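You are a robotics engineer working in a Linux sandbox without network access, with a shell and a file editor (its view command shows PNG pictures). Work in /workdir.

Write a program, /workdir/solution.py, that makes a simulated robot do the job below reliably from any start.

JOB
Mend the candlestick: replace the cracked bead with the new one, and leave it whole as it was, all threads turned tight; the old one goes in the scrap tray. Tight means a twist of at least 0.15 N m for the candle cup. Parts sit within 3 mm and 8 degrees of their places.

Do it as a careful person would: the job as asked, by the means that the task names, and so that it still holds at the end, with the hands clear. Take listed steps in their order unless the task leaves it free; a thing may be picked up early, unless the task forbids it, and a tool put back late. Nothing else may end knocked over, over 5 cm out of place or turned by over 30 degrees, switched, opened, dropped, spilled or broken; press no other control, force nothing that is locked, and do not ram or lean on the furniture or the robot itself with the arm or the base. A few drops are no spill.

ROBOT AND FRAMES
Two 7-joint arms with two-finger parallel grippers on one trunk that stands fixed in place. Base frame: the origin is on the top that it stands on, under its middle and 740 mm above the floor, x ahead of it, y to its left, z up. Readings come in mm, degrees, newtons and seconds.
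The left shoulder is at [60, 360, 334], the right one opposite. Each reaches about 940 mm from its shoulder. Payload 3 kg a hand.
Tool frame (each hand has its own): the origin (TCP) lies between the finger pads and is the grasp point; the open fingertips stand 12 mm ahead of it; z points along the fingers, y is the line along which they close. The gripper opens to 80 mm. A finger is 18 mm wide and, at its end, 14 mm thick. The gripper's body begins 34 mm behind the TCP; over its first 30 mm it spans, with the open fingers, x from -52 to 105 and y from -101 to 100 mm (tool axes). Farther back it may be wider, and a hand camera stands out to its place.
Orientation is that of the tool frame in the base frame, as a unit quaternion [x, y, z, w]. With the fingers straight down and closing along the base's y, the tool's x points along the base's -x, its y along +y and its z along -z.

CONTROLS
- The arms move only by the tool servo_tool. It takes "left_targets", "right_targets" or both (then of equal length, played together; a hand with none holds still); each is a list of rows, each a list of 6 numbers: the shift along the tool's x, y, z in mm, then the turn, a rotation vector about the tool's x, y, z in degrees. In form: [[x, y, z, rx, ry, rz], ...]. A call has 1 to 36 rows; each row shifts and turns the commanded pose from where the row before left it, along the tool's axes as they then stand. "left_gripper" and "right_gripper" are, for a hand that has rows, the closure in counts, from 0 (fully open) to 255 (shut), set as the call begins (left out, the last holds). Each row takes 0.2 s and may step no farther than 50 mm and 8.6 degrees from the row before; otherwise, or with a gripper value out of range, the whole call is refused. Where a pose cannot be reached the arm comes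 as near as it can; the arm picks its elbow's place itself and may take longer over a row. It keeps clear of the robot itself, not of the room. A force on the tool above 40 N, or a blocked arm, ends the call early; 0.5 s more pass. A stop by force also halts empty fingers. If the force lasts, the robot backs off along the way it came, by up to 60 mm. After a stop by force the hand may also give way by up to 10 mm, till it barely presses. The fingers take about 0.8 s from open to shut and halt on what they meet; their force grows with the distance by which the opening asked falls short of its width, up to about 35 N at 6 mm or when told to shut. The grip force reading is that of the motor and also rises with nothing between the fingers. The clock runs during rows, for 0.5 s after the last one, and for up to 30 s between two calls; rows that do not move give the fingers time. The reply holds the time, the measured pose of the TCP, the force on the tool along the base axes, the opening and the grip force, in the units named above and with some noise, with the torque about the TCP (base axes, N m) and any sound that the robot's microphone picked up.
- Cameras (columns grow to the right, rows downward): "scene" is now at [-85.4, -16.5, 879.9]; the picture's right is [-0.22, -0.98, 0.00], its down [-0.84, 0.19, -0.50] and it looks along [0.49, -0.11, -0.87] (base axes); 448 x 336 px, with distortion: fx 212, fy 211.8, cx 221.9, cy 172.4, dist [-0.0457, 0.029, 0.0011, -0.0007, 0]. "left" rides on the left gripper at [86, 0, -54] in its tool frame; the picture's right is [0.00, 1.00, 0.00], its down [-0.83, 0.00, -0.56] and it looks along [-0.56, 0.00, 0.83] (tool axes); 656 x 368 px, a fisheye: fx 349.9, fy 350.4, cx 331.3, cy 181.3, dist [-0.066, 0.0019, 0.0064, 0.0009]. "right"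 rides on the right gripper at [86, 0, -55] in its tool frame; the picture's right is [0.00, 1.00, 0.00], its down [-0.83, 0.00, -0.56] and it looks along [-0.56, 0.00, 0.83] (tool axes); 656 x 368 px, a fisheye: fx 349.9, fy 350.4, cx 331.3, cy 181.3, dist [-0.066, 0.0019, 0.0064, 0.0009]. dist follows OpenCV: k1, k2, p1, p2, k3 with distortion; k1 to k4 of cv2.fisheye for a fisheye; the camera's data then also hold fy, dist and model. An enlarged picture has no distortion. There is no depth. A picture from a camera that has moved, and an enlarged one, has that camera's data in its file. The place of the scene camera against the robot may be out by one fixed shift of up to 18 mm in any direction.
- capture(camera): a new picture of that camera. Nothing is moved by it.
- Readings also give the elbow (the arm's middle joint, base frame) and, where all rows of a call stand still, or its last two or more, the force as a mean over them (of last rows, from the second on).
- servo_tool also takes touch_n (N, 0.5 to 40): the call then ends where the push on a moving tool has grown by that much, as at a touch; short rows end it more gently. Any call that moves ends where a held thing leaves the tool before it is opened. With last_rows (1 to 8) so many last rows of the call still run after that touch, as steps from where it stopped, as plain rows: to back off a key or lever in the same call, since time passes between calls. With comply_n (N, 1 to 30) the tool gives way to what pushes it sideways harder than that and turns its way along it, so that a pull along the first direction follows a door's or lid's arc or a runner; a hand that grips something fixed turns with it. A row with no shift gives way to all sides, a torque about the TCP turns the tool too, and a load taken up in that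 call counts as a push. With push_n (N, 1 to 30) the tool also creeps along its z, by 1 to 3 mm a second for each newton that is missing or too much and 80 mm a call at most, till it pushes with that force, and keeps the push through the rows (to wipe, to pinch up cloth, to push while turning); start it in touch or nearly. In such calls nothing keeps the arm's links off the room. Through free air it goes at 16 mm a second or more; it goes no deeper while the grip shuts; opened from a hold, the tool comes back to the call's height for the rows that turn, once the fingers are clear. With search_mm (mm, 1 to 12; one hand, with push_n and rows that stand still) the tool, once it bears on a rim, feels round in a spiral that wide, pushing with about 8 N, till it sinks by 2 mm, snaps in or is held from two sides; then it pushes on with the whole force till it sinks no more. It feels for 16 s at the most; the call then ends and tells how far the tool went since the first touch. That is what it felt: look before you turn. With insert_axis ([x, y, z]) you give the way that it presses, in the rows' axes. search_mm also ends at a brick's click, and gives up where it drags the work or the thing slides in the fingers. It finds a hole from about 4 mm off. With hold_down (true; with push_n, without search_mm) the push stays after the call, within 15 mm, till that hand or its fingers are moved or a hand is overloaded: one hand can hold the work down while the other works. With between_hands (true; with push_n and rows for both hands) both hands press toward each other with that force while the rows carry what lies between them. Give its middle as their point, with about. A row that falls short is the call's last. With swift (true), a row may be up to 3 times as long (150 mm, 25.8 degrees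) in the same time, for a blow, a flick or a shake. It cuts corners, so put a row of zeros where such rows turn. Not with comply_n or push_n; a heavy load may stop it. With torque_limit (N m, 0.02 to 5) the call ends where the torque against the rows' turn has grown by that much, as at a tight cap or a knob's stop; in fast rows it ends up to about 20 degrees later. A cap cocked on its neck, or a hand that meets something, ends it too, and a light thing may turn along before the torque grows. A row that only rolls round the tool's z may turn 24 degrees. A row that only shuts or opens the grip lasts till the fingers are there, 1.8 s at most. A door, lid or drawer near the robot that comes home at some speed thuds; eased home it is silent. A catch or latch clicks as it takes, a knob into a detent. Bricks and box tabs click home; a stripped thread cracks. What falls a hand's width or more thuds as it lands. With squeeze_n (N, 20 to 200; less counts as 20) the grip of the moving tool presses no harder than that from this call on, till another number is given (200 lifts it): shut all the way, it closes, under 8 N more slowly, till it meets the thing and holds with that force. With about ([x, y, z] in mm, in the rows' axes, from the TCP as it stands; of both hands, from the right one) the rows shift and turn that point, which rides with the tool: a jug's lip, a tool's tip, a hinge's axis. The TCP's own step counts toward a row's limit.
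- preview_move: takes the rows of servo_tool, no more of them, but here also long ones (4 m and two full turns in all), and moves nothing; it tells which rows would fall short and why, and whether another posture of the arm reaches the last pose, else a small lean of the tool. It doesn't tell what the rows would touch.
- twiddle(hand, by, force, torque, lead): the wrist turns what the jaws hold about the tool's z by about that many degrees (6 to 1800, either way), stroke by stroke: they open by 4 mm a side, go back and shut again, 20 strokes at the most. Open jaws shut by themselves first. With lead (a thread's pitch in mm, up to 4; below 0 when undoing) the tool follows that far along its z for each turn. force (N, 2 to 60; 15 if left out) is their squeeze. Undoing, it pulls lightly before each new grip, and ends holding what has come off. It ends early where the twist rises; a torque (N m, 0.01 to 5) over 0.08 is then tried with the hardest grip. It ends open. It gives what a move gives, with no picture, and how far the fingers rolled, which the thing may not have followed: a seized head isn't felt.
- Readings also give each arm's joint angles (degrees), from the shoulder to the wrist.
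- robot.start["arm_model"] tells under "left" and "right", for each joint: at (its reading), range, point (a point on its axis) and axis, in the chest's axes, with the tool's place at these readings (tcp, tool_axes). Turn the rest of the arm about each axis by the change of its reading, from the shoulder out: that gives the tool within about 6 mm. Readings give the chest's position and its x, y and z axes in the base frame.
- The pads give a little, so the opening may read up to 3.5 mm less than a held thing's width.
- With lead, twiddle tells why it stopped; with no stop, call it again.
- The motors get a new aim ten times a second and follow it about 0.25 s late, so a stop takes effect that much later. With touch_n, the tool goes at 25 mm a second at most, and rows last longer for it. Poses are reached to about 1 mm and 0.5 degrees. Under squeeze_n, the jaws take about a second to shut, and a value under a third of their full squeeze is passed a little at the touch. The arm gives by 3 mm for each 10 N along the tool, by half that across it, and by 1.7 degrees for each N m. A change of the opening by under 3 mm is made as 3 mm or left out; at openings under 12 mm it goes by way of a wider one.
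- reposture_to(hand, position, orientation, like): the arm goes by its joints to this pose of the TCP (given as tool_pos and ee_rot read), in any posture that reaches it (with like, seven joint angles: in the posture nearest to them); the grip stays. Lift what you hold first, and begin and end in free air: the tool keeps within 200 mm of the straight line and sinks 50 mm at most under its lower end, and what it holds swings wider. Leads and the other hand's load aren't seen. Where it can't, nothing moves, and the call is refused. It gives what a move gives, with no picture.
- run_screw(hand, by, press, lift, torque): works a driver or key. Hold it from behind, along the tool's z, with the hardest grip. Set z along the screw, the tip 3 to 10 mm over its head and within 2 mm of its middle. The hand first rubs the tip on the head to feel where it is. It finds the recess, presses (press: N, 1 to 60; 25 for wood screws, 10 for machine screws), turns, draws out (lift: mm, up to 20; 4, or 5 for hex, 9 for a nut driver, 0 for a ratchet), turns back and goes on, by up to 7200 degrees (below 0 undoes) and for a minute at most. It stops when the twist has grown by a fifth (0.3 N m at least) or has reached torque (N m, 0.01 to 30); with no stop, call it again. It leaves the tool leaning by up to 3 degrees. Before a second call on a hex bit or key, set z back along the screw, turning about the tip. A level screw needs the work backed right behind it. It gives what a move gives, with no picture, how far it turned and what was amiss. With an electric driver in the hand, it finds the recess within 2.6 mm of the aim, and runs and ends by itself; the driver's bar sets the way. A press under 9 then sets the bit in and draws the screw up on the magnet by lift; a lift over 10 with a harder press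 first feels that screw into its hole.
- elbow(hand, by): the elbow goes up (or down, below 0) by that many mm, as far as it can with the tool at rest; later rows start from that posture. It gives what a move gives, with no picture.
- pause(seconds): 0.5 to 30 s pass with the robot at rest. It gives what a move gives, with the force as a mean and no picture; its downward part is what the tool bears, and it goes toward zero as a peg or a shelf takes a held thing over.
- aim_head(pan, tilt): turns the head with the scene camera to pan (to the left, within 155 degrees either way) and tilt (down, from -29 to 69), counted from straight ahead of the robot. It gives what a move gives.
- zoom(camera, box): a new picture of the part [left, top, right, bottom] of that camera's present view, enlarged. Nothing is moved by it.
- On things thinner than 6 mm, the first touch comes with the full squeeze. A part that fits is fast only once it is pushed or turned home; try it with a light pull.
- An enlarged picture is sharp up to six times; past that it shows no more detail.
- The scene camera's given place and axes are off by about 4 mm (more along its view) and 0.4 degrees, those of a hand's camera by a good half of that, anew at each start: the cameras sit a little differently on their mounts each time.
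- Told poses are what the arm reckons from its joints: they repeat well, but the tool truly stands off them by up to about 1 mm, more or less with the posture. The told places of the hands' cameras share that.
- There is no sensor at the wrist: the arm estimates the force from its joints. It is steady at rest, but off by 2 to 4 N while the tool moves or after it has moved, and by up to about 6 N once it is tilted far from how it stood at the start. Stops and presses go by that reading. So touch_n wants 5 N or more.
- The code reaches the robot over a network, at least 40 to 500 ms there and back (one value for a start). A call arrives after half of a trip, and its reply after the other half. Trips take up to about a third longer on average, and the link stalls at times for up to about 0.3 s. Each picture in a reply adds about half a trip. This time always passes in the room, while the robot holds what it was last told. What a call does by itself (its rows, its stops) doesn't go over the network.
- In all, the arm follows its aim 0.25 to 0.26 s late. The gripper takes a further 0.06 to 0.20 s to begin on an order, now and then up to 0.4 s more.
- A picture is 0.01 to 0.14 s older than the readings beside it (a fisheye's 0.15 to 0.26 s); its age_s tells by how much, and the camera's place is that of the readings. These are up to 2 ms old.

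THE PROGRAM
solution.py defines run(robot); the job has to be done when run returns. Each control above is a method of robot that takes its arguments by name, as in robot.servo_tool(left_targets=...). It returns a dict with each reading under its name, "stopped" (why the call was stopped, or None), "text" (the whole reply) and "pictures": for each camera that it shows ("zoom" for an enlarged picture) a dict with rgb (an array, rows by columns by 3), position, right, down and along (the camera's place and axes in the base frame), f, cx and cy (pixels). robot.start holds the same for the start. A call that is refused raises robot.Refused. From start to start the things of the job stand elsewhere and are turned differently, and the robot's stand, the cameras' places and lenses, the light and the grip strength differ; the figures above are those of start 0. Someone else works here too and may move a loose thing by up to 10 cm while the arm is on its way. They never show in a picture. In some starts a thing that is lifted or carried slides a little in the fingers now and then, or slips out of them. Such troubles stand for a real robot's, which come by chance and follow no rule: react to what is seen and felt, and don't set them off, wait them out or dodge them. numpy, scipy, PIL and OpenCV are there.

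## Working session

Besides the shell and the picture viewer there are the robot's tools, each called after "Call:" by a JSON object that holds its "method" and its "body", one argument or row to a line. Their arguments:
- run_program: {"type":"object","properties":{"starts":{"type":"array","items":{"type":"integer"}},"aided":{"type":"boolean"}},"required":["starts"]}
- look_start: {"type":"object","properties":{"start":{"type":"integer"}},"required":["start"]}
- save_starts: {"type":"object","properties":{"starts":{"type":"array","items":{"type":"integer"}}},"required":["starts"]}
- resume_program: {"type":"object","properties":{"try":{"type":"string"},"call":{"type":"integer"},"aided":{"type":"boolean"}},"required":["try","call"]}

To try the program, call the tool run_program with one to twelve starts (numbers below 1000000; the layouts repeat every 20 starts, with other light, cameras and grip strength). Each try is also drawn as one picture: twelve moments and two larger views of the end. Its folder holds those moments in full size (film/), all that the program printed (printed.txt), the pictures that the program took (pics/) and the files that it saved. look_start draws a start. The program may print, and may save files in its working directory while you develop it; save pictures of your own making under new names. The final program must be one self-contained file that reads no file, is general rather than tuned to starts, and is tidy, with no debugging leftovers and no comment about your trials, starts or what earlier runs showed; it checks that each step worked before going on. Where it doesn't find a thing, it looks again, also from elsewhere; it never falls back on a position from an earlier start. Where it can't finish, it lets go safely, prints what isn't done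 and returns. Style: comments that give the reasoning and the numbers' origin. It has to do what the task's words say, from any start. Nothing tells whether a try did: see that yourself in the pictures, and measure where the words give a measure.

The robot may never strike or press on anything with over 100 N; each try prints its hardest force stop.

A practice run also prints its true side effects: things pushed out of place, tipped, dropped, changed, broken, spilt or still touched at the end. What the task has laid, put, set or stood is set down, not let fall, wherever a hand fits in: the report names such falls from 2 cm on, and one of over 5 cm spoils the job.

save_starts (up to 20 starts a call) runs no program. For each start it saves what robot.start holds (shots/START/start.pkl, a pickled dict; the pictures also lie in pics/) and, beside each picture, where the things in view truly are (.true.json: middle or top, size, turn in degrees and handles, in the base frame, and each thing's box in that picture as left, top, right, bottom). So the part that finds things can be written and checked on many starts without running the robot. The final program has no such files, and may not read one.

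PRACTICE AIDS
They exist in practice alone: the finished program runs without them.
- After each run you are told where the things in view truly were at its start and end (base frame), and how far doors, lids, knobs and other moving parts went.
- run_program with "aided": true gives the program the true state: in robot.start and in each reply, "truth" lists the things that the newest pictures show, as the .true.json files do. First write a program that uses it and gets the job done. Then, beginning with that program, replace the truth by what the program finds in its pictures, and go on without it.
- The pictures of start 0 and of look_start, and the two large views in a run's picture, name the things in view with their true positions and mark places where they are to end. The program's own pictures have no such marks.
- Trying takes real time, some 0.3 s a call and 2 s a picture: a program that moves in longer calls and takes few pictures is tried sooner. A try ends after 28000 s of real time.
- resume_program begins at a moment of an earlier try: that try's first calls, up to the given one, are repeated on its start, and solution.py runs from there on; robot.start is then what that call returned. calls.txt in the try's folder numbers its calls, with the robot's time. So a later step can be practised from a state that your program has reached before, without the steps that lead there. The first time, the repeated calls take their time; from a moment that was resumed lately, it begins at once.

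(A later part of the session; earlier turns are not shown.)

```bash
cd /workdir && cat runs/012_start1/printed.txt | cut -c1-260 | head -80; cat dev/e8.py
```

```text
[-4.0, -368.9, 653.9] [-26.3, -22.6, -26.7, 125.0, -10.4, 75.7, 11.3]
[ 130. -140.   31.] 0 0 16 40 {'stopped': None, 'text': 'every row is in reach', 'every row is in reach': ''}
[ 130. -140.   31.] 60 0 16 40 {'stopped': None, 'text': 'left hand would fall short: row 12 (row 12: the arm would meet the other arm; short by 15.0 mm and 1.0 degrees; another posture of the arm reaches the last pose)', 'left hand would fall short': 'row 12 
[ 130. -140.   31.] 90 0 16 29 {'stopped': None, 'text': 'every row is in reach', 'every row is in reach': ''}
[ 130. -140.   31.] -45 0 20 40 {'stopped': None, 'text': 'every row is in reach', 'every row is in reach': ''}
[ 130. -140.   31.] -90 0 26 40 {'stopped': None, 'text': 'left hand would fall short: row 22 (row 22: the arm would meet the other arm; short by 6.0 mm and 2.0 degrees; another posture of the arm reaches the last pose)', 'left hand would fall short': 'row 22 
[  68. -124.   31.] 0 0 17 36 {'stopped': None, 'text': 'every row is in reach', 'every row is in reach': ''}
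[  68. -124.   31.] 45 0 17 35 {'stopped': None, 'text': 'every row is in reach', 'every row is in reach': ''}
[  68. -124.   31.] 90 0 17 29 {'stopped': None, 'text': "left hand would fall short: row 17 (row 17: the arm would meet the robot's body; short by 6.0 mm and 0.0 degrees; another posture of the arm reaches the last pose)", 'left hand would fall short': "row 1
[  68. -124.   31.] -45 0 21 36 {'stopped': None, 'text': 'every row is in reach', 'every row is in reach': ''}
[  68. -124.   31.] -90 0 27 36 {'stopped': None, 'text': 'every row is in reach', 'every row is in reach': ''}
[ 300. -100.   20.] 0 0 13 43 {'stopped': None, 'text': 'every row is in reach', 'every row is in reach': ''}
[200. 200.  20.] 0 0 13 -9 {'stopped': None, 'text': 'left hand would fall short: row 9, 10, 11, 12, 13 (row 9: joint 2, 4 at its end (1 is at the shoulder); short by 39.0 mm and 5.0 degrees; no clear posture reaches the last pose from here; it does with the t
[200. 200.  20.] 0 -45 13 18 {'stopped': None, 'text': 'every row is in reach', 'every row is in reach': ''}
[ 450. -480.   20.] 0 0 18 -96 {'stopped': None, 'text': 'left hand would fall short: row 11, 12, 13, 14 (row 11: the arm is stretched; short by 25.0 mm and 2.0 degrees; no clear posture reaches the last pose from here)', 'left hand would fall short': 'row 11,
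[ 450. -480.   20.] -180 -45 36 -52 {'stopped': None, 'text': 'left hand would fall short: row 33, 34, 35, 36 (row 33: the arm is stretched; short by 22.0 mm and 0.0 degrees; no clear posture reaches the last pose from here)', 'left hand would fall short': 'ro
[80.  0. 20.] 0 0 16 14 {'stopped': None, 'text': "left hand would fall short: row 12, 13, 14, 15, 16 (row 12: the arm would meet the robot's body; short by 10.0 mm and 2.0 degrees; no clear posture reaches the last pose from here)", 'left hand would fall shor
[80.  0. 20.] 0 -45 17 45 {'stopped': None, 'text': 'left hand would fall short: row 13, 14, 15, 16, 17 (row 13: the arm would meet the other arm; short by 4.0 mm and 1.0 degrees; no clear posture reaches the last pose from here)', 'left hand would fall short'
[100.  80.  20.] 45 -45 15 26 {'stopped': None, 'text': 'every row is in reach', 'every row is in reach': ''}
[100.  80.  20.] -45 -45 21 26 {'stopped': None, 'text': "left hand would fall short: row 19, 20, 21 (row 19: the arm would meet the robot's body; short by 30.0 mm and 0.0 degrees; no clear posture reaches the last pose from here; it does with the tool turned 
[ 220. -360.   20.] 0 0 18 40 {'stopped': None, 'text': 'left hand would fall short: row 14, 16, 17, 18 (row 14: the arm would meet the other arm; short by 46.0 mm and 6.0 degrees; no clear posture reaches the last pose from here)', 'left hand would fall short
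[ 220. -360.   20.] 60 0 18 40 {'stopped': None, 'text': 'left hand would fall short: row 14, 17, 18 (row 14: the arm would meet the other arm; short by 46.0 mm and 1.0 degrees; no clear posture reaches the last pose from here)', 'left hand would fall short': 
every row is in reach
time_s: 6.2
left_tool_pos: [593.6, 158.6, 296.4]
left_ee_rot: [0.176, 0.984, 0.0, 0.0]
left_wrist_force: [-0.7, 0.4, -2.1]
left_torque: [-0.11, -0.11, -0.05]
left_gripper_width: 80.0
left_grip_force: 
time_s: 7.0
left_tool_pos: [593.7, 158.8, 296.3]
left_ee_rot: [0.345, 0.939, 0.0, 0.0]
left_wrist_force: [0.2, 0.2, -1.7]
left_torque: [-0.08, -0.01, -0.19]
left_gripper_width: 80.0
left_grip_force: 0


def run(robot):
    arm = Arm(robot, "left")
    right = Arm(robot, "right")
    right.play(right.rows_through([(right.shoulder * [1, 1, 0] + [240, -380, 430], facing(-60))], 48))
    print(right.reading["right_elbow"], right.reading["right_joint angles"])
    def pv(p, heading, tilt=0):
        p = np.array(p, float); R = facing(arm.bearing(p) + heading, tilt)
        rows = arm.rows_through([(np.append(p[:2], 195), R), (p, R)], 48)
        r = robot.preview_move(left_targets=np.array(rows[:36]).tolist())
        print(p, heading, tilt, len(rows), round(arm.joint_room(p, R)), {k: v for k, v in r.items() if k not in robot.start or k in ("text", "time_s", "stopped")})
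    for h in (0, 60, 90, -45, -90):
        pv([130, -140, 31], h)
    for h in (0, 45, 90, -45, -90):
        pv([68, -124, 31], h)
    pv([300, -100, 20], 0); pv([200, 200, 20], 0); pv([200, 200, 20], 0, -45); pv([450, -480, 20], 0); pv([450, -480, 20], -180, -45)
    pv([80, 0, 20], 0); pv([80, 0, 20], 0, -45); pv([100, 80, 20], 45, -45); pv([100, 80, 20], -45, -45); pv([220, -360, 20], 0); pv([220, -360, 20], 60)
    try:
        print(robot.preview_move(left_targets=[[300, -300, 100, 0, 0, 170], [0, 0, 180, 0, 0, 0]])["text"])
    except robot.Refused as e:
        print("refused", e)
    try:
        print(robot.servo_tool(left_targets=[[0, 0, 0, 0, 0, 20]], about=[0, 0.7, 0])["text"][:200])
    except robot.Refused as e:
        print("refused", e)
    try:
        print(robot.servo_tool(left_targets=[[0.1, 0.1, 0.1, 0, 0, 20]])["text"][:200])
    except robot.Refused as e:
        print("refused", e)
```

```bash
cd /workdir && cut -c1-250 runs/011_start0/log.txt | head -130; ls runs shots/0 shots/0/pics; cat shots/0/pics/000_scene.true.json | head -60
```

```text
15 18.6 mount [1.35 1.49 3.67 -0.24 0.03 -0.01 -3.79 2.10] [0.68 0.72 0.70 0.83 0.72 0.74 0.77 0.76] || F[407,-84,70]y126 C[407,-84,149]y126 Y[407,-84,118]y126 K[407,-84,90]y126 N[300,-305,20]y119
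17 20.9 on_rod cup 148.99 [0.04 0.00 -0.01] [0.75] || F[407,-84,70]y126 C[407,-84,149]y126 Y[407,-84,118]y126 K[407,-84,90]y126 N[300,-305,20]y119
21 26.8 clasp cup 27.20 || F[407,-84,70]y126 C[407,-84,149]y126 Y[407,-84,118]y126 K[407,-84,90]y126 N[300,-305,20]y119
25 36.0 on_rod cup 149.75 [-0.00 -0.03 0.01] [0.75] || F[407,-84,70]y127 C[407,-84,150]y36 Y[407,-84,118]y127 K[407,-84,90]y127 N[300,-305,20]y119
29 41.4 clasp cup 27.20 || F[407,-84,70]y127 C[407,-84,150]y36 Y[407,-84,118]y127 K[407,-84,90]y127 N[300,-305,20]y119
33 49.5 on_rod cup 150.78 [0.01 -0.01 0.28] [0.77] || F[407,-84,70]y127 C[407,-84,150]y-54 Y[407,-84,118]y127 K[407,-84,90]y127 N[300,-305,20]y119
35 52.5 clasp cup 27.30 || F[407,-84,70]y127 C[407,-84,150]y-54 Y[407,-84,118]y127 K[407,-84,90]y127 N[300,-305,20]y119
39 60.5 on_rod cup 151.19 [0.04 -0.01 -0.34] [0.77] || F[407,-84,70]y127 C[407,-84,151]y-144 Y[407,-84,118]y127 K[407,-84,90]y127 N[300,-305,20]y119
43 66.6 clasp cup 27.30 || F[407,-85,70]y127 C[407,-85,151]y-144 Y[407,-85,118]y127 K[407,-85,90]y127 N[300,-305,20]y119
47 75.4 on_rod cup 152.04 [0.02 -0.04 0.10] [0.76] || F[406,-84,70]y132 C[406,-84,152]y125 Y[406,-84,118]y132 K[406,-84,90]y132 N[300,-305,20]y119
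51 80.8 clasp cup 27.20 || F[406,-84,70]y132 C[406,-84,152]y125 Y[406,-84,118]y132 K[406,-84,90]y132 N[300,-305,20]y119
55 88.9 on_rod cup 152.86 [-0.01 -0.02 0.07] [0.79] || F[406,-84,70]y132 C[406,-84,153]y36 Y[406,-84,118]y133 K[406,-84,90]y133 N[300,-305,20]y119
59 94.2 clasp cup 27.30 || F[406,-84,70]y132 C[406,-84,153]y36 Y[406,-84,118]y133 K[406,-84,90]y133 N[300,-305,20]y119
63 102.3 on_rod cup 153.51 [-0.01 -0.03 -0.10] [0.80] || F[406,-84,70]y133 C[406,-84,153]y-54 Y[406,-84,118]y133 K[406,-84,90]y133 N[300,-305,20]y119
67 107.8 clasp cup 27.30 || F[406,-84,70]y133 C[406,-84,153]y-54 Y[406,-84,118]y133 K[406,-84,90]y133 N[300,-305,20]y119
71 116.1 on_rod cup 154.32 [0.01 -0.03 0.06] [0.78] || F[405,-84,70]y132 C[405,-84,154]y-144 Y[405,-84,118]y132 K[405,-84,90]y132 N[300,-305,20]y119
75 121.7 clasp cup 27.30 || F[405,-84,70]y132 C[405,-85,154]y-144 Y[405,-85,118]y132 K[405,-85,90]y132 N[300,-305,20]y119
77 127.2 pull 0.50 [0.10 -0.39 -4.98] || F[405,-85,70]y133 C[405,-85,156]y126 Y[405,-85,119]y133 K[405,-85,91]y133 N[300,-305,20]y119
81 133.2 on_rod cup 155.05 [-0.01 -0.05 -0.01] [0.78] || F[405,-85,70]y133 C[405,-85,155]y126 Y[405,-85,118]y133 K[405,-85,90]y133 N[300,-305,20]y119
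85 138.6 clasp cup 27.30 || F[405,-85,70]y133 C[405,-85,155]y126 Y[405,-85,118]y133 K[405,-85,90]y133 N[300,-305,20]y119
87 145.0 pull 3.60 [-0.24 -1.13 -0.35] || F[405,-85,70]y133 C[405,-85,159]y36 Y[405,-85,118]y133 K[405,-85,90]y133 N[300,-305,20]y119
89 146.5 foot stayed True || F[405,-85,70]y133 C[405,-85,183]y36 Y[405,-85,118]y133 K[405,-85,90]y133 N[300,-305,20]y119
89 146.5 held cup [0.38 -0.08 11.43] [1.21 0.09] 0.62 || F[405,-85,70]y133 C[405,-85,183]y36 Y[405,-85,118]y133 K[405,-85,90]y133 N[300,-305,20]y119
89 146.5 plan [280.00 0.00 19.00] 69.99 90.00 0.00 || F[405,-85,70]y133 C[405,-85,183]y36 Y[405,-85,118]y133 K[405,-85,90]y133 N[300,-305,20]y119
91 152.4 lowered [0.12 -0.76 0.37] stopped in row 6 (left hand): the force on the tool changed  || F[405,-85,70]y133 C[280,-1,19]y29 Y[405,-85,118]y133 K[405,-85,90]y133 N[300,-305,20]y119
93 156.1 plan [404.57 -84.89 195.00] 69.99 90.00 0.00 || F[405,-85,70]y133 C[280,-1,19]y29 Y[405,-85,118]y133 K[405,-85,90]y133 N[300,-305,20]y119
95 157.9 on_rod yellow bead 117.68 [0.02 -0.04 -0.32] [0.93] || F[405,-85,70]y133 C[280,-1,19]y29 Y[405,-85,118]y133 K[405,-85,90]y133 N[300,-305,20]y119
95 157.9 plan [404.75 -85.02 118.00] 69.99 90.00 0.00 || F[405,-85,70]y133 C[280,-1,19]y29 Y[405,-85,118]y133 K[405,-85,90]y133 N[300,-305,20]y119
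97 159.5 stick True [-0.36 0.13 -118.00] || F[405,-85,70]y133 C[280,-1,19]y29 Y[405,-85,118]y133 K[405,-85,90]y133 N[300,-305,20]y119
102 166.9 clasp yellow bead 34.20 || F[405,-85,70]y133 C[280,-1,19]y29 Y[405,-85,118]y133 K[405,-85,90]y133 N[300,-305,20]y119
104 169.3 foot stayed True || F[405,-85,70]y133 C[280,-1,19]y29 Y[405,-85,180]y133 K[405,-85,90]y133 N[300,-305,20]y119
104 169.3 held yellow bead [0.66 -0.01 0.80] [-0.54 0.60] 0.92 || F[405,-85,70]y133 C[280,-1,19]y29 Y[405,-85,180]y133 K[405,-85,90]y133 N[300,-305,20]y119
104 169.3 plan [280.00 -170.00 12.00] 70.00 90.00 0.00 || F[405,-85,70]y133 C[280,-1,19]y29 Y[405,-85,180]y133 K[405,-85,90]y133 N[300,-305,20]y119
106 175.3 lowered [0.49 -0.46 0.20] stopped in row 5 (left hand): the force on the tool changed  || F[405,-85,70]y133 C[280,-1,19]y29 Y[281,-171,12]y118t1 K[405,-85,90]y133 N[300,-305,20]y119
108 179.7 plan [404.70 -85.04 195.00] 69.99 90.00 0.00 || F[405,-85,70]y133 C[280,-1,19]y29 Y[281,-171,12]y118 K[405,-85,90]y133 N[300,-305,20]y119
110 181.4 on_rod red bead 89.42 [0.07 -0.03 -0.58] [0.80] || F[405,-85,70]y133 C[280,-1,19]y29 Y[281,-171,12]y118 K[405,-85,90]y133 N[300,-305,20]y119
110 181.4 plan [404.81 -84.75 90.00] 70.00 90.00 50.00 || F[405,-85,70]y133 C[280,-1,19]y29 Y[281,-171,12]y118 K[405,-85,90]y133 N[300,-305,20]y119
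112 184.7 stick True [0.33 -0.18 -90.00] || F[405,-85,70]y133 C[280,-1,19]y29 Y[281,-171,12]y118 K[405,-85,90]y133 N[300,-305,20]y119
117 192.2 clasp red bead 36.50 || F[405,-85,70]y133 C[280,-1,19]y29 Y[281,-171,12]y118 K[404,-85,90]y133 N[300,-305,20]y119
119 195.2 foot stayed False || F[405,-85,70]y133 C[280,-1,19]y29 Y[281,-171,12]y118 K[404,-84,182]y133 N[300,-305,20]y119
119 195.2 held red bead [-0.54 -0.19 4.62] [44.08 -0.28] 0.87 || F[405,-85,70]y133 C[280,-1,19]y29 Y[281,-171,12]y118 K[404,-84,182]y133 N[300,-305,20]y119
119 195.2 plan [436.00 116.00 22.00] 69.97 90.00 35.00 || F[405,-85,70]y133 C[280,-1,19]y29 Y[281,-171,12]y118 K[404,-84,182]y133 N[300,-305,20]y119
121 198.7 scrap [[412.00 116.00 0.00] 132] || F[405,-85,70]y133 C[280,-1,19]y29 Y[281,-171,12]y118 K[456,147,190]y152t15 N[300,-305,20]y119
121 198.7 plan [412.00 116.00 22.00] 69.80 90.00 35.00 || F[405,-85,70]y133 C[280,-1,19]y29 Y[281,-171,12]y118 K[456,147,190]y152t15 N[300,-305,20]y119
123 203.8 lowered [-0.00 0.38 -0.90] stopped in row 5 (left hand): the force on the tool changed  || F[405,-85,70]y133 C[280,-1,19]y29 Y[281,-171,12]y118 K[412,116,22]y150t14 N[300,-305,20]y119
126 207.1 plan [321.07 -304.10 20.00] 68.81 60.00 0.00 || F[405,-85,70]y133 C[280,-1,19]y29 Y[281,-171,12]y118 K[415,120,20]y150 N[300,-305,20]y119
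128 210.8 pick new [300.05 -304.59 20.22] [-0.78 -0.19] 1.00 || F[405,-85,70]y133 C[280,-1,19]y29 Y[281,-171,12]y118 K[415,120,20]y150 N[300,-305,20]y119
130 213.1 pick new [300.06 -304.76 20.72] [-1.95 -0.18] 1.00 || F[405,-85,70]y133 C[280,-1,19]y29 Y[281,-171,12]y118 K[415,120,20]y150 N[300,-305,20]y119
135 220.8 clasp red bead 37.90 || F[405,-85,70]y133 C[280,-1,19]y29 Y[281,-171,12]y118 K[415,120,20]y150 N[300,-305,20]y119
135 220.8 plan [405.14 -84.93 160.00] 69.95 60.00 0.13 || F[405,-85,70]y133 C[280,-1,19]y29 Y[281,-171,12]y118 K[415,120,20]y150 N[300,-305,20]y119
137 225.2 stick True [404.81 -84.76 0.00] || F[405,-85,70]y133 C[280,-1,19]y29 Y[281,-171,12]y118 K[415,120,20]y150 N[405,-85,180]y136t1
137 225.2 held red bead [-0.17 0.01 5.93] [2.11 -0.90] 0.63 || F[405,-85,70]y133 C[280,-1,19]y29 Y[281,-171,12]y118 K[415,120,20]y150 N[405,-85,180]y136t1
139 227.0 stick True [404.89 -84.83 0.00] || F[405,-85,70]y133 C[280,-1,19]y29 Y[281,-171,12]y118 K[415,120,20]y150 N[405,-85,160]y136t2
139 227.0 held red bead [-0.32 0.02 6.12] [0.40 -0.58] 0.66 || F[405,-85,70]y133 C[280,-1,19]y29 Y[281,-171,12]y118 K[415,120,20]y150 N[405,-85,160]y136t2
143 235.0 put_on 102.48 [-0.50 0.72 1.10] [0.00 -0.60 1.40] None || F[405,-85,70]y133 C[280,-1,19]y29 Y[281,-171,12]y118 K[415,120,20]y150 N[405,-85,103]y136
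146 237.7 on_rod red bead 89.14 [-0.08 -0.02 -0.86] [0.96] || F[405,-85,70]y133 C[280,-1,19]y29 Y[281,-171,12]y118 K[415,120,20]y150 N[404,-85,90]y136
146 237.7 plan [280.00 -170.00 12.00] 69.99 60.00 0.00 || F[405,-85,70]y133 C[280,-1,19]y29 Y[281,-171,12]y118 K[415,120,20]y150 N[404,-85,90]y136
148 240.0 pick yellow [280.15 -170.59 11.94] [1.24 -1.03] 1.00 || F[405,-85,70]y133 C[280,-1,19]y29 Y[281,-171,12]y118 K[415,120,20]y150 N[404,-85,90]y136
150 242.0 pick yellow [280.44 -170.51 11.88] [0.80 -0.40] 1.00 || F[405,-85,70]y133 C[280,-1,19]y29 Y[281,-171,12]y118 K[415,120,20]y150 N[404,-85,90]y136
152 246.1 clasp yellow bead 33.70 || F[405,-85,70]y133 C[280,-1,19]y29 Y[280,-171,12]y117 K[415,120,20]y150 N[404,-85,90]y136
152 246.1 plan [404.56 -85.19 156.00] 70.00 60.00 0.01 || F[405,-85,70]y133 C[280,-1,19]y29 Y[280,-171,12]y117 K[415,120,20]y150 N[404,-85,90]y136
154 249.8 stick True [404.43 -84.75 0.00] || F[405,-85,70]y133 C[280,-1,19]y29 Y[405,-86,177]y132 K[415,120,20]y150 N[404,-85,90]y136
154 249.8 held yellow bead [0.40 -0.19 0.94] [-0.31 0.45] 0.72 || F[405,-85,70]y133 C[280,-1,19]y29 Y[405,-86,177]y132 K[415,120,20]y150 N[404,-85,90]y136
156 251.4 stick True [404.70 -84.95 0.00] || F[405,-85,70]y133 C[280,-1,19]y29 Y[404,-85,156]y132 K[415,120,20]y150 N[404,-85,90]y136
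156 251.4 held yellow bead [0.41 -0.10 0.96] [-0.25 0.26] 0.67 || F[405,-85,70]y133 C[280,-1,19]y29 Y[404,-85,156]y132 K[415,120,20]y150 N[404,-85,90]y136
158 256.2 put_on 118.23 [1.01 -0.09 3.23] [0.70 -2.50 2.50] stopped in row 12 (left hand): the force on the tool changed || F[405,-85,70]y133 C[280,-1,19]y29 Y[406,-85,118]y132 K[415,120,20]y150 N[404,-85,90]y136
161 259.2 on_rod yellow bead 118.72 [0.04 -0.03 0.72] [0.93] || F[405,-85,70]y133 C[280,-1,19]y29 Y[406,-85,118]y132 K[415,120,20]y150 N[404,-85,90]y136
161 259.2 plan [280.00 0.00 19.00] 69.99 60.00 0.00 || F[405,-85,70]y133 C[280,-1,19]y29 Y[406,-85,118]y132 K[415,120,20]y150 N[404,-85,90]y136
163 261.6 pick cup [280.03 -0.98 18.97] [-1.21 -1.12] 0.96 || F[405,-85,70]y133 C[280,-1,19]y29 Y[406,-85,118]y132 K[415,120,20]y150 N[404,-85,90]y136
165 263.6 pick cup [280.13 -0.75 19.09] [0.49 -0.07] 0.99 || F[405,-85,70]y133 C[280,-1,19]y29 Y[406,-85,118]y132 K[415,120,20]y150 N[404,-85,90]y136
170 270.6 clasp cup 27.30 || F[405,-85,70]y133 C[280,0,19]y29 Y[406,-85,118]y132 K[415,120,20]y150 N[404,-85,90]y136
172 274.2 stick True [404.34 -84.94 0.00] || F[405,-85,70]y133 C[404,-84,183]y66 Y[406,-85,118]y132 K[415,120,20]y150 N[404,-85,90]y136
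172 274.2 held cup [-0.04 -0.03 11.48] [1.21 -0.34] 0.61 || F[405,-85,70]y133 C[404,-84,183]y66 Y[406,-85,118]y132 K[415,120,20]y150 N[404,-85,90]y136
174 275.9 stick True [404.38 -84.79 0.00] || F[405,-85,70]y133 C[404,-85,163]y66t1 Y[406,-85,118]y132 K[415,120,20]y150 N[404,-85,90]y136
174 275.9 held cup [0.01 -0.02 11.46] [0.79 -0.17] 0.54 || F[405,-85,70]y133 C[404,-85,163]y66t1 Y[406,-85,118]y132 K[415,120,20]y150 N[404,-85,90]y136
178 281.6 put_on 155.24 [0.22 -0.35 9.24] [2.20 -0.50 -1.00] stopped in row 4 (left hand): the force on the tool changed  || F[405,-85,70]y133 C[405,-85,155]y66 Y[406,-85,118]y132 K[415,120,20]y150 N[404,-85,90]y136
179 285.4 down 270.00 0.18 || F[404,-85,70]y131 C[404,-85,154]y156 Y[405,-85,118]y131 K[415,120,20]y150 N[403,-85,90]y135
182 290.1 on_rod cup 154.45 [0.07 -0.10 -0.05] [0.83] || F[404,-86,70]y131 C[404,-86,154]y156 Y[404,-86,118]y131 K[415,120,20]y150 N[403,-86,90]y135
186 295.4 clasp cup 27.30 || F[404,-86,70]y131 C[404,-86,154]y156 Y[404,-86,118]y131 K[415,120,20]y150 N[403,-86,90]y135
187 299.2 down 270.00 0.02 || F[403,-86,70]y131 C[403,-86,153]y-114 Y[404,-86,118]y130 K[415,120,20]y150 N[403,-86,90]y135
190 303.8 on_rod cup 153.78 [0.05 -0.07 0.08] [0.84] || F[404,-86,70]y131 C[404,-86,153]y-114 Y[404,-86,118]y130 K[415,120,20]y150 N[403,-86,90]y135
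194 309.2 clasp cup 27.20 || F[403,-86,70]y131 C[403,-86,153]y-114 Y[404,-86,118]y130 K[415,120,20]y150 N[403,-86,90]y135
195 312.9 down 270.00 -0.13 || F[403,-86,70]y129 C[402,-86,153]y-24 Y[403,-86,118]y128 K[415,120,20]y150 N[402,-86,90]y133
198 317.7 on_rod cup 153.09 [0.09 -0.11 0.07] [0.84] || F[403,-87,70]y129 C[403,-87,153]y-24 Y[403,-87,118]y129 K[415,120,20]y150 N[402,-86,90]y133
202 323.1 clasp cup 27.30 || F[403,-86,70]y129 C[403,-86,153]y-24 Y[403,-87,118]y129 K[415,120,20]y150 N[402,-86,90]y133
203 326.8 down 270.00 0.03 || F[403,-87,70]y129 C[403,-87,152]y66 Y[403,-87,118]y129 K[415,120,20]y150 N[402,-86,90]y133
206 331.6 on_rod cup 152.10 [0.09 -0.11 -0.25] [0.84] || F[403,-87,70]y129 C[403,-87,152]y66 Y[403,-87,118]y129 K[415,120,20]y150 N[402,-86,90]y133
210 337.5 clasp cup 27.30 || F[403,-86,70]y129 C[403,-86,152]y66 Y[403,-86,118]y129 K[415,120,20]y150 N[402,-86,90]y133
211 341.3 down 270.00 0.02 || F[402,-86,70]y129 C[402,-86,151]y156 Y[403,-86,118]y129 K[415,120,20]y150 N[402,-86,90]y133
214 346.1 on_rod cup 151.40 [0.11 -0.13 0.05] [0.83] || F[403,-86,70]y130 C[403,-86,151]y156 Y[403,-86,118]y130 K[415,120,20]y150 N[402,-86,90]y133
218 351.4 clasp cup 27.30 || F[403,-86,70]y130 C[403,-86,151]y156 Y[403,-86,118]y130 K[415,120,20]y150 N[402,-86,90]y133
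219 355.2 down 270.00 0.08 || F[403,-86,70]y129 C[403,-86,150]y-114 Y[403,-86,118]y129 K[415,120,20]y150 N[402,-86,90]y133
222 359.7 on_rod cup 150.68 [0.07 -0.09 0.03] [0.80] || F[403,-86,70]y129 C[403,-86,150]y-114 Y[403,-86,118]y129 K[415,120,20]y150 N[402,-86,90]y133
226 365.0 clasp cup 27.30 || F[403,-86,70]y129 C[403,-86,150]y-114 Y[403,-86,118]y129 K[415,120,20]y150 N[402,-86,90]y133
227 368.8 down 270.00 0.05 || F[403,-86,70]y128 C[403,-86,150]y-25 Y[404,-86,118]y128 K[415,120,20]y150 N[403,-86,90]y132
230 373.5 on_rod cup 149.86 [0.09 -0.12 -0.07] [0.84] || F[403,-86,70]y128 C[403,-86,150]y-25 Y[404,-86,118]y128 K[415,120,20]y150 N[403,-86,90]y132
234 378.9 clasp cup 27.30 || F[403,-86,70]y128 C[403,-86,150]y-25 Y[403,-86,118]y128 K[415,120,20]y150 N[402,-86,90]y132
235 382.1 down 190.93 -0.02 || F[403,-86,70]y127 C[403,-86,149]y145 Y[404,-86,118]y127 K[415,120,20]y150 N[402,-86,90]y131
238 386.2 on_rod cup 149.49 [0.08 -0.14 0.17] [0.84] || F[403,-86,70]y128 C[403,-86,149]y145 Y[404,-86,118]y127 K[415,120,20]y150 N[402,-86,90]y131
242 391.8 clasp cup 26.60 || F[403,-86,70]y128 C[403,-86,149]y145 Y[404,-86,118]y127 K[415,120,20]y150 N[402,-86,90]y131
243 393.8 down 60.17 0.13 || F[403,-86,70]y128 C[403,-86,149]y84 Y[404,-86,118]y127 K[415,120,20]y150 N[402,-86,90]y131
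246 396.7 on_rod cup 149.29 [0.07 -0.09 -0.03] [0.82] || F[403,-86,70]y128 C[403,-86,149]y84 Y[404,-86,118]y127 K[415,120,20]y150 N[402,-86,90]y131
250 402.1 clasp cup 26.50 || F[403,-86,70]y128 C[403,-86,149]y84 Y[404,-86,118]y127 K[415,120,20]y150 N[402,-86,90]y131
252 406.2 turned 38.61 stopped in row 6 (left hand): the torque grew by the amount asked; the commanded || F[404,-86,70]y128 C[404,-86,149]y45 Y[405,-86,118]y127 K[415,120,20]y150 N[404,-86,90]y131
261 417.8 twist 0.05 || F[404,-86,70]y127 C[404,-86,149]y45 Y[405,-86,118]y127 K[415,120,20]y150 N[404,-85,90]y131
263 419.2 on_rod cup 149.15 [0.11 -0.13 -0.14] [0.82] || F[404,-86,70]y127 C[404,-86,149]y45 Y[405,-86,118]y127 K[415,120,20]y150 N[404,-85,90]y131
267 424.3 clasp cup 27.20 || F[404,-86,70]y127 C[404,-86,149]y44 Y[405,-86,118]y126 K[415,120,20]y150 N[403,-85,90]y130
269 427.6 turned 22.92 stopped in row 4 (left hand): the torque grew by the amount asked; the commanded || F[405,-86,70]y127 C[405,-86,149]y30 Y[406,-86,118]y126 K[415,120,20]y150 N[405,-86,90]y130
278 439.1 twist 0.02 || F[405,-86,70]y127 C[405,-86,149]y30 Y[406,-86,118]y126 K[415,120,20]y150 N[405,-86,90]y130
280 440.2 on_rod cup 149.10 [0.09 -0.11 -0.05] [0.82] || F[405,-86,70]y127 C[405,-86,149]y30 Y[406,-86,118]y126 K[415,120,20]y150 N[405,-86,90]y130
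284 445.8 clasp cup 27.00 || F[405,-86,70]y127 C[405,-86,149]y30 Y[406,-86,118]y126 K[415,120,20]y150 N[405,-85,90]y130
286 448.8 turned 14.39 stopped in row 3 (left hand): the torque grew by the amount asked; the commanded || F[406,-86,70]y123 C[406,-87,149]y25 Y[406,-87,118]y122 K[415,120,20]y150 N[405,-86,90]y126
295 460.6 twist 0.08 || F[406,-86,70]y123 C[406,-86,149]y25 Y[406,-87,118]y122 K[415,120,20]y150 N[405,-86,90]y126
297 461.7 on_rod cup 149.21 [0.09 -0.12 0.11] [0.81] || F[406,-86,70]y123 C[406,-86,149]y25 Y[406,-87,118]y122 K[415,120,20]y150 N[405,-86,90]y126
301 467.0 clasp cup 26.50 || F[406,-86,70]y123 C[406,-86,149]y25 Y[406,-86,118]y122 K[415,120,20]y150 N[405,-86,90]y126
303 469.8 turned 6.34 stopped in row 3 (left hand): the torque grew by the amount asked; the commanded || F[406,-87,70]y125 C[406,-87,149]y22 Y[407,-87,118]y124 K[415,120,20]y150 N[406,-87,90]y128
312 481.5 twist 0.05 || F[406,-87,70]y124 C[406,-87,149]y22 Y[407,-87,118]y123 K[415,120,20]y150 N[406,-87,90]y128
314 482.7 on_rod cup 149.09 [0.07 -0.10 -0.12] [0.83] || F[406,-87,70]y124 C[406,-87,149]y22 Y[407,-87,118]y123 K[415,120,20]y150 N[406,-87,90]y128
318 488.1 clasp cup 26.50 || F[406,-87,70]y124 C[406,-87,149]y22 Y[407,-87,118]y123 K[415,120,20]y150 N[406,-87,90]y128
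320 491.2 turned 14.21 stopped in row 3 (left hand): the torque grew by the amount asked; the commanded || F[407,-89,70]y112 C[407,-89,149]y9 Y[408,-89,118]y111 K[415,120,20]y150 N[407,-88,90]y115
329 502.8 twist 0.01 || F[407,-89,70]y112 C[407,-89,149]y9 Y[408,-89,118]y111 K[415,120,20]y150 N[407,-88,90]y115
331 504.0 on_rod cup 149.04 [0.06 -0.10 -0.05] [0.81] || F[407,-89,70]y112 C[407,-89,149]y9 Y[408,-89,118]y111 K[415,120,20]y150 N[407,-88,90]y115
335 509.8 clasp cup 27.30 || F[407,-89,70]y112 C[407,-89,149]y9 Y[408,-89,118]y111 K[415,120,20]y150 N[407,-88,90]y115
337 512.8 turned 15.29 stopped in row 3 (left hand): the torque grew by the amount asked; the commanded || F[407,-90,70]y108 C[407,-90,149]y5 Y[408,-90,118]y107 K[415,120,20]y150 N[407,-89,90]y111
346 524.5 twist 0.01 || F[407,-90,70]y108 C[407,-90,149]y5 Y[408,-90,118]y107 K[415,120,20]y150 N[407,-89,90]y111
348 525.6 on_rod cup 149.13 [0.09 -0.11 0.10] [0.79] || F[407,-90,70]y108 C[407,-90,149]y5 Y[408,-90,118]y107 K[415,120,20]y150 N[407,-89,90]y111
351 529.6 clasp cup 27.20 || F[407,-90,70]y108 C[407,-90,149]y5 Y[408,-90,118]y107 K[415,120,20]y150 N[407,-89,90]y111
353 532.9 turned 17.82 stopped in row 3 (left hand): the torque grew by the amount asked; the commanded || F[408,-90,70]y107 C[408,-90,149]y4 Y[409,-91,118]y106 K[415,120,20]y150 N[408,-90,90]y110
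362 544.5 twist -0.01 || F[408,-90,70]y107 C[408,-90,149]y4 Y[409,-91,118]y106 K[415,120,20]y150 N[408,-90,90]y111
364 545.7 on_rod cup 149.15 [0.08 -0.12 0.01] [0.82] || F[408,-90,70]y107 C[408,-90,149]y4 Y[409,-91,118]y106 K[415,120,20]y150 N[408,-90,90]y111
runs:
002_start0
003_start0
004_start0
005_start0
006_start0
007_start0
008_start0
009_start0
010_start0
011_start0
011_start1
011_start2
011_start3
012_start1

shots/0:
pics
start.pkl

shots/0/pics:
000_left.json
000_left.png
000_left.true.json
000_right.json
000_right.png
000_right.true.json
000_scene.json
000_scene.png
000_scene.true.json
{"time_s": 0.0, "things": [{"name": "candlestick foot", "centre": [407.0, -84.0, 70.0], "size": [84.0, 84.0, 139.0], "yaw": 126.0, "tilt": 0, "foot_top_z": [0.0, 139.0], "box": [204, 164, 221, 179]}, {"name": "large teal bead", "centre": [407.0, -84.0, 41.0], "size": [42.0, 42.0, 34.0], "yaw": 126.0, "tilt": 0, "foot_top_z": [24.0, 58.0], "box": [208, 164, 217, 172]}, {"name": "large cream bead", "centre": [407.0, -84.0, 66.0], "size": [31.0, 31.0, 16.0], "yaw": 126.0, "tilt": 0, "foot_top_z": [58.0, 74.0]}, {"name": "new bead", "centre": [300.0, -305.0, 20.0], "size": [40.0, 40.0, 32.0], "yaw": 119.0, "tilt": 0, "foot_top_z": [4.0, 36.0], "box": [260, 176, 268, 183]}, {"name": "large yellow bead", "centre": [407.0, -84.0, 118.0], "size": [35.0, 35.0, 24.0], "yaw": 126.0, "tilt": 0, "foot_top_z": [106.0, 130.0]}, {"name": "candle cup", "centre": [407.0, -84.0, 149.0], "size": [42.0, 42.0, 38.0], "yaw": 126.0, "tilt": 0, "foot_top_z": [130.0, 168.0], "box": [207, 149, 216, 158]}, {"name": "cracked bead", "centre": [407.0, -84.0, 90.0], "size": [38.0, 38.0, 32.0], "yaw": 126.0, "tilt": 0, "foot_top_z": [74.0, 106.0], "box": [207, 159, 216, 166]}, {"name": "scrap", "top": [413.0,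 116.0, 4.0], "size": [124.0, 104.0], "yaw": 129.0}, {"name": "scrap tray", "centre": [413.0, 116.0, 11.0], "size": [130.0, 110.0, 22.0], "yaw": 129.0, "tilt": 0, "foot_top_z": [0.0, 22.0], "box": [152, 161, 188, 194]}]}
```

```bash
cd /workdir && ls runs/011_start3/pics | tr '\n' ' '; echo; cut -c1-250 runs/011_start3/log.txt | tail -12; echo; cut -c1-250 runs/011_start1/log.txt | tail -8;  echo; cut -c1-250 runs/011_start2/log.txt | sed -n '36,75p'; cat dev/sheet.py dev/old.py
```

```text
000_left.json 000_left.png 000_right.json 000_right.png 000_scene.json 000_scene.png 001_scene.json 001_scene.png 002_zoom.json 002_zoom.png 006_left.json 006_left.png 008_left.json 008_left.png 010_left.json 010_left.png 013_left.json 013_left.png 015_left.json 015_left.png 018_left.json 018_left.png 029_left.json 029_left.png 038_left.json 038_left.png 048_left.json 048_left.png 058_left.json 058_left.png 069_left.json 069_left.png 079_left.json 079_left.png 089_left.json 089_left.png 102_left.json 102_left.png 111_left.json 111_left.png 118_left.json 118_left.png 121_left.json 121_left.png 129_left.json 129_left.png 136_left.json 136_left.png 138_left.json 138_left.png 145_left.json 145_left.png 148_left.json 148_left.png 153_left.json 153_left.png 156_left.json 156_left.png 158_left.json 158_left.png 166_left.json 166_left.png 168_left.json 168_left.png 172_left.json 172_left.png 174_left.json 174_left.png 177_left.json 177_left.png 180_left.json 180_left.png 187_left.json 187_left.png 190_left.json 190_left.png 192_left.json 192_left.png 200_left.json 200_left.png 202_left.json 202_left.png 209_left.json 209_left.png 212_left.json 212_left.png 214_left.json 214_left.png 
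164 276.4 plan [233.60 -50.97 156.00] 69.99 45.00 0.11 || F[233,-50,70]y124 C[360,30,19]y51 Y[350,-149,12]y153 K[297,268,20]y107 N[233,-51,90]y92
166 280.3 stick True [233.65 -51.34 0.00] || F[233,-50,70]y124 C[360,30,19]y51 Y[232,-49,176]y146t1 K[297,268,20]y107 N[233,-51,90]y92
166 280.3 held yellow bead [-0.29 -0.69 0.79] [-0.22 0.60] 0.85 || F[233,-50,70]y124 C[360,30,19]y51 Y[232,-49,176]y146t1 K[297,268,20]y107 N[233,-51,90]y92
168 282.2 stick True [233.60 -51.15 0.00] || F[233,-50,70]y124 C[360,30,19]y51 Y[234,-51,156]y146 K[297,268,20]y107 N[233,-51,90]y92
168 282.2 held yellow bead [-0.04 -0.67 0.61] [-0.40 0.46] 0.89 || F[233,-50,70]y124 C[360,30,19]y51 Y[234,-51,156]y146 K[297,268,20]y107 N[233,-51,90]y92
172 290.0 put_on 118.29 [0.19 -0.48 3.29] [0.10 -0.90 2.60] stopped in row 12 (left hand): the force on the tool changed || F[233,-50,70]y124 C[360,30,19]y51 Y[234,-51,118]y136 K[297,268,20]y107 N[233,-51,90]y92
175 292.9 on_rod yellow bead 118.35 [0.00 -0.08 0.35] [0.94] || F[233,-50,70]y124 C[360,30,19]y51 Y[234,-51,118]y136 K[297,268,20]y107 N[233,-51,90]y92
175 292.9 plan [360.00 30.00 19.00] 69.99 45.00 0.00 || F[233,-50,70]y124 C[360,30,19]y51 Y[234,-51,118]y136 K[297,268,20]y107 N[233,-51,90]y92
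177 295.4 pick cup [360.21 29.77 19.01] [-0.60 0.13] 0.94 || F[233,-50,70]y124 C[360,30,19]y51 Y[234,-51,118]y136 K[297,268,20]y107 N[233,-51,90]y92
179 297.7 pick cup [360.29 29.72 19.22] [0.29 0.04] 0.99 || F[233,-50,70]y124 C[360,30,19]y51 Y[234,-51,118]y136 K[297,268,20]y107 N[233,-51,90]y92
181 301.6 clasp cup 27.20 || F[233,-50,70]y124 C[360,30,19]y51 Y[234,-51,118]y136 K[297,268,20]y107 N[233,-51,90]y92
182 303.2 !! servo_tool [stopped in row 5 (left hand): the held thing left the tool; the commanded pose is now the measured one] [29.00 1.90 18.50 147.80 -1.40 30.20 45.80] || F[233,-50,70]y124 C[368,41,20]y24t56 Y[234,-51,118]y136 K[297,268,20]y107 

157 217.0 put_on 118.22 [-0.65 -0.40 3.22] [0.10 0.40 0.80] stopped in row 12 (left hand): the force on the tool changed || F[257,-61,70]y86 C[130,-140,19]y-28 Y[257,-61,118]y94 K[293,125,20]y83 N[258,-60,90]y110
160 219.5 on_rod yellow bead 115.94 [-0.05 -0.10 -2.06] [0.93] || F[257,-61,70]y86 C[130,-140,19]y-28 Y[257,-61,118]y94 K[293,125,20]y83 N[258,-60,90]y110
160 219.5 plan [130.00 -140.00 19.00] 69.99 60.00 0.00 || F[257,-61,70]y86 C[130,-140,19]y-28 Y[257,-61,118]y94 K[293,125,20]y83 N[258,-60,90]y110
161 221.1 !! servo_tool [left hand out of reach, approached as far as the arm can: row 4 (row 4: the arm would meet the other arm; short by 14.0 mm and 2.0 degrees)] [50.50 4.20 30.10 136.50 -3.60 39.90 62.90] || F[257,-61,70]y86 C[130,-140,19]y-28 Y
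162 221.1 pick cup [130.47 -141.36 18.97] [-0.87 -0.10] 1.00 || F[257,-61,70]y86 C[130,-140,19]y-28 Y[257,-61,118]y94 K[293,125,20]y83 N[258,-60,90]y110
163 222.0 !! servo_tool [left hand out of reach, approached as far as the arm can: row 1 (row 1: the arm would meet the other arm; short by 14.0 mm and 2.0 degrees)] [50.40 4.10 30.10 136.60 -3.40 39.80 62.80] || F[257,-61,70]y86 C[130,-140,19]y-28 Y
164 222.0 pick cup [130.13 -139.98 18.95] [-0.32 -0.36] 0.96 || F[257,-61,70]y86 C[130,-140,19]y-28 Y[257,-61,118]y94 K[293,125,20]y83 N[258,-60,90]y110
169 229.0 clasp cup 0.00 || F[257,-61,70]y86 C[68,-124,19]y-28 Y[257,-61,118]y94 K[293,125,20]y83 N[258,-60,90]y110

110 159.2 on_rod red bead 89.14 [0.07 -0.08 -0.86] [0.79] || F[230,-49,70]y85 C[330,70,19]y-2 Y[220,-199,12]y84 K[230,-49,90]y85 N[341,-234,20]y58
110 159.2 plan [231.05 -49.36 90.00] 70.00 90.00 50.00 || F[230,-49,70]y85 C[330,70,19]y-2 Y[220,-199,12]y84 K[230,-49,90]y85 N[341,-234,20]y58
112 162.1 stick True [0.44 -0.30 -90.00] || F[230,-49,70]y85 C[330,70,19]y-2 Y[220,-199,12]y84 K[230,-49,90]y85 N[341,-234,20]y58
114 165.3 clasp red bead 35.00 || F[230,-49,70]y85 C[330,70,19]y-2 Y[220,-199,12]y84 K[231,-49,90]y87 N[341,-234,20]y58
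116 168.1 foot stayed False || F[230,-49,70]y85 C[330,70,19]y-2 Y[220,-199,12]y84 K[231,-49,182]y87 N[341,-234,20]y58
116 168.1 held red bead [-0.39 -0.75 3.68] [44.77 -0.86] 0.77 || F[230,-49,70]y85 C[330,70,19]y-2 Y[220,-199,12]y84 K[231,-49,182]y87 N[341,-234,20]y58
116 168.1 plan [240.00 204.00 22.00] 59.63 15.00 35.00 || F[230,-49,70]y85 C[330,70,19]y-2 Y[220,-199,12]y84 K[231,-49,182]y87 N[341,-234,20]y58
118 171.3 scrap [[236.00 188.00 0.00] 66] || F[230,-49,70]y85 C[330,70,19]y-2 Y[220,-199,12]y84 K[274,187,194]y39t15 N[341,-234,20]y58
118 171.3 plan [236.00 188.00 22.00] 63.93 0.00 35.00 || F[230,-49,70]y85 C[330,70,19]y-2 Y[220,-199,12]y84 K[274,187,194]y39t15 N[341,-234,20]y58
120 175.9 lowered [0.29 0.01 -1.04] stopped in row 5 (left hand): the force on the tool changed  || F[230,-49,70]y85 C[330,70,19]y-2 Y[220,-199,12]y84 K[236,189,21]y21t14 N[341,-234,20]y58
123 179.0 plan [343.99 -223.60 20.00] 69.99 0.00 0.00 || F[230,-49,70]y85 C[330,70,19]y-2 Y[220,-199,12]y84 K[240,185,20]y21 N[341,-234,20]y58
125 182.2 pick new [342.32 -234.51 20.10] [0.53 0.32] 1.00 || F[230,-49,70]y85 C[330,70,19]y-2 Y[220,-199,12]y84 K[240,185,20]y21 N[341,-234,20]y58
127 183.9 pick new [341.61 -234.21 20.84] [-0.85 0.47] 0.93 || F[230,-49,70]y85 C[330,70,19]y-2 Y[220,-199,12]y84 K[240,185,20]y21 N[341,-234,20]y58
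131 189.7 clasp red bead 37.40 || F[230,-49,70]y85 C[330,70,19]y-2 Y[220,-199,12]y84 K[240,185,20]y21 N[341,-234,20]y57
131 189.7 plan [231.48 -49.66 160.00] 69.98 0.00 0.06 || F[230,-49,70]y85 C[330,70,19]y-2 Y[220,-199,12]y84 K[240,185,20]y21 N[341,-234,20]y57
133 193.7 stick True [231.21 -49.75 0.00] || F[230,-49,70]y85 C[330,70,19]y-2 Y[220,-199,12]y84 K[240,185,20]y21 N[231,-50,180]y54
133 193.7 held red bead [0.50 -0.69 5.35] [5.18 -5.30] 0.68 || F[230,-49,70]y85 C[330,70,19]y-2 Y[220,-199,12]y84 K[240,185,20]y21 N[231,-50,180]y54
135 195.0 stick True [231.33 -49.72 0.00] || F[230,-49,70]y85 C[330,70,19]y-2 Y[220,-199,12]y84 K[240,185,20]y21 N[232,-49,160]y55t7
135 195.0 held red bead [0.75 -0.72 5.09] [8.43 0.93] 0.64 || F[230,-49,70]y85 C[330,70,19]y-2 Y[220,-199,12]y84 K[240,185,20]y21 N[232,-49,160]y55t7
138 201.3 put_on 102.86 [-1.10 0.14 0.30] [0.10 0.80 2.30] None || F[231,-49,70]y85 C[330,70,19]y-2 Y[220,-199,12]y84 K[240,185,20]y21 N[231,-49,102]y53t2
141 203.7 on_rod red bead 89.71 [-0.05 0.05 -0.29] [0.93] || F[231,-49,70]y85 C[330,70,19]y-2 Y[220,-199,12]y84 K[240,185,20]y21 N[231,-49,90]y51
141 203.7 plan [220.00 -200.00 12.00] 69.99 0.00 0.00 || F[231,-49,70]y85 C[330,70,19]y-2 Y[220,-199,12]y84 K[240,185,20]y21 N[231,-49,90]y51
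143 205.6 pick yellow [221.01 -200.05 11.96] [0.24 -2.04] 1.00 || F[231,-49,70]y85 C[330,70,19]y-2 Y[220,-199,12]y84 K[240,185,20]y21 N[231,-49,90]y51
145 207.2 pick yellow [220.91 -199.58 12.28] [-0.08 0.07] 1.00 || F[231,-49,70]y85 C[330,70,19]y-2 Y[220,-199,12]y84 K[240,185,20]y21 N[231,-49,90]y51
147 210.3 clasp yellow bead 32.20 || F[231,-49,70]y85 C[330,70,19]y-2 Y[221,-199,12]y83t1 K[240,185,20]y21 N[231,-49,90]y51
147 210.3 plan [231.19 -49.90 156.00] 70.00 0.00 0.09 || F[231,-49,70]y85 C[330,70,19]y-2 Y[221,-199,12]y83t1 K[240,185,20]y21 N[231,-49,90]y51
149 213.9 stick True [231.77 -50.00 0.00] || F[231,-49,70]y85 C[330,70,19]y-2 Y[231,-50,176]y90t1 K[240,185,20]y21 N[231,-49,90]y51
149 213.9 held yellow bead [-10.48 -0.83 9.01] [0.95 -0.52] 0.57 || F[231,-49,70]y85 C[330,70,19]y-2 Y[231,-50,176]y90t1 K[240,185,20]y21 N[231,-49,90]y51
151 215.2 stick True [231.37 -50.07 0.00] || F[231,-49,70]y85 C[330,70,19]y-2 Y[228,-40,165]y90t1 K[240,185,20]y21 N[231,-49,90]y51
151 215.2 held yellow bead [-10.66 -0.78 9.27] [1.12 -1.47] 0.57 || F[231,-49,70]y85 C[330,70,19]y-2 Y[228,-40,165]y90t1 K[240,185,20]y21 N[231,-49,90]y51
153 218.2 put_on 141.63 [-0.48 0.21 26.64] [-0.60 1.70 1.40] stopped in row 6 (left hand): the force on the tool changed  || F[231,-49,70]y85 C[330,70,19]y-2 Y[228,-40,150]y90t1 K[240,185,20]y21 N[231,-49,90]y51
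156 220.6 on_rod yellow bead 118.00 [0.00 0.00 0.00] [0.00] || F[231,-49,70]y85 C[330,70,19]y-2 Y[20,179,13]y-108t129 K[240,185,20]y21 N[231,-49,90]y51
156 220.6 plan [330.00 70.00 19.00] 66.24 0.00 0.00 || F[231,-49,70]y85 C[330,70,19]y-2 Y[20,179,13]y-108t129 K[240,185,20]y21 N[231,-49,90]y51
158 222.5 pick cup [331.04 69.74 19.05] [0.04 -0.23] 0.96 || F[231,-49,70]y85 C[330,70,19]y-2 Y[20,179,13]y-108t129 K[240,185,20]y21 N[231,-49,90]y51
160 224.1 pick cup [330.25 69.61 19.23] [-0.05 -0.17] 1.00 || F[231,-49,70]y85 C[330,70,19]y-2 Y[20,179,13]y-108t129 K[240,185,20]y21 N[231,-49,90]y51
165 230.8 clasp cup 26.40 || F[231,-49,70]y85 C[330,70,19]y-2 Y[20,179,13]y-108t129 K[240,185,20]y21 N[231,-49,90]y51
167 234.6 stick True [231.69 -49.70 0.00] || F[231,-49,70]y85 C[231,-50,183]y67 Y[20,179,13]y-108t129 K[240,185,20]y21 N[231,-49,90]y51
167 234.6 held cup [-0.55 -0.72 11.68] [1.30 0.03] 0.64 || F[231,-49,70]y85 C[231,-50,183]y67 Y[20,179,13]y-108t129 K[240,185,20]y21 N[231,-49,90]y51
169 235.8 stick True [231.22 -49.58 0.00] || F[231,-49,70]y85 C[231,-48,162]y68t1 Y[20,179,13]y-108t129 K[240,185,20]y21 N[231,-49,90]y51
169 235.8 held cup [-0.51 -0.71 11.65] [1.34 0.06] 0.66 || F[231,-49,70]y85 C[231,-48,162]y68t1 Y[20,179,13]y-108t129 K[240,185,20]y21 N[231,-49,90]y51
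import sys,cv2,numpy as np
# sheet.py out run pic1 pic2 ... [--crop x0,y0,x1,y1] [--cols n] [--scale s]
a=sys.argv[1:]; crop=None; cols=2; scale=1
def opt(n):
    global a
    if n in a:
        i=a.index(n); v=a[i+1]; a=a[:i]+a[i+2:]; return v
c=opt('--crop'); crop=c and list(map(int,c.split(','))); cols=int(opt('--cols') or 2); scale=float(opt('--scale') or 1)
out,run=a[:2]; ims=[]
for n in a[2:]:
    if '_start' in n: run=n; continue
    im=cv2.imread(f'/workdir/runs/{run}/pics/{n if "_" in n else n+"_left"}.png')
    if crop: im=im[crop[1]:crop[3],crop[0]:crop[2]]
    im=cv2.resize(im,None,fx=scale,fy=scale,interpolation=cv2.INTER_CUBIC); cv2.putText(im,n,(3,14),0,.5,(255,255,255)); ims.append(im)
h=max(i.shape[0] for i in ims); w=max(i.shape[1] for i in ims)
ims=[cv2.copyMakeBorder(i,0,h-i.shape[0],0,w-i.shape[1],0) for i in ims]
while len(ims)%cols: ims.append(0*ims[0])
cv2.imwrite(out,np.vstack([np.hstack(ims[i:i+cols]) for i in range(0,len(ims),cols)]))
import sys,re,glob,os; sys.path.insert(0,'/workdir/dev')
from cam import load
exec(open('/workdir/dev/p1_vision.py').read()+open('/workdir/dev/p2_find.py').read())
def draw(v,items,S=2):
    im=cv2.resize(v.picture['rgb'][...,::-1],None,fx=S,fy=S,interpolation=cv2.INTER_CUBIC)
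    for part,c,a in items:
        F=frame_about(a); l,n=part.limb((v.eye-c)@F); uv=v.project(c+l@F.T)
        for p in uv: cv2.circle(im,tuple(np.round((p+.5)*S-.5).astype(int)),0,(255,0,255),-1)
    return im
def shots(run):
    d=f'/workdir/runs/{run}/'
    calls=[int(l.split()[0]) for l in open(d+'calls.txt') if l.split()[-1] in('capture','zoom')]
    pics=[p for p in sorted(glob.glob(d+'pics/*.png')) if not os.path.basename(p).startswith('000')]
    L={}
    for l in open(d+'log.txt'): L.setdefault(int(l.split()[0]),[]).append(l)
    mount=np.array([l for ls in L.values() for l in ls if ' mount ' in l][0].split('[')[1].split(']')[0].split()[:6],float)
    wood=View(load([p for p in pics if 'left' in p][0])).wood
    out=[]
    for n,p in zip(calls,pics):
        if 'left' in p and n in L:
            T={k:np.array(eval(c),float) for k,c in re.findall(r'([FCYKN])(\[[^\]]*\])',L[n][0].split('||')[1])}
            out.append((n,p,T,L[n]))
    return out,mount,wood
```

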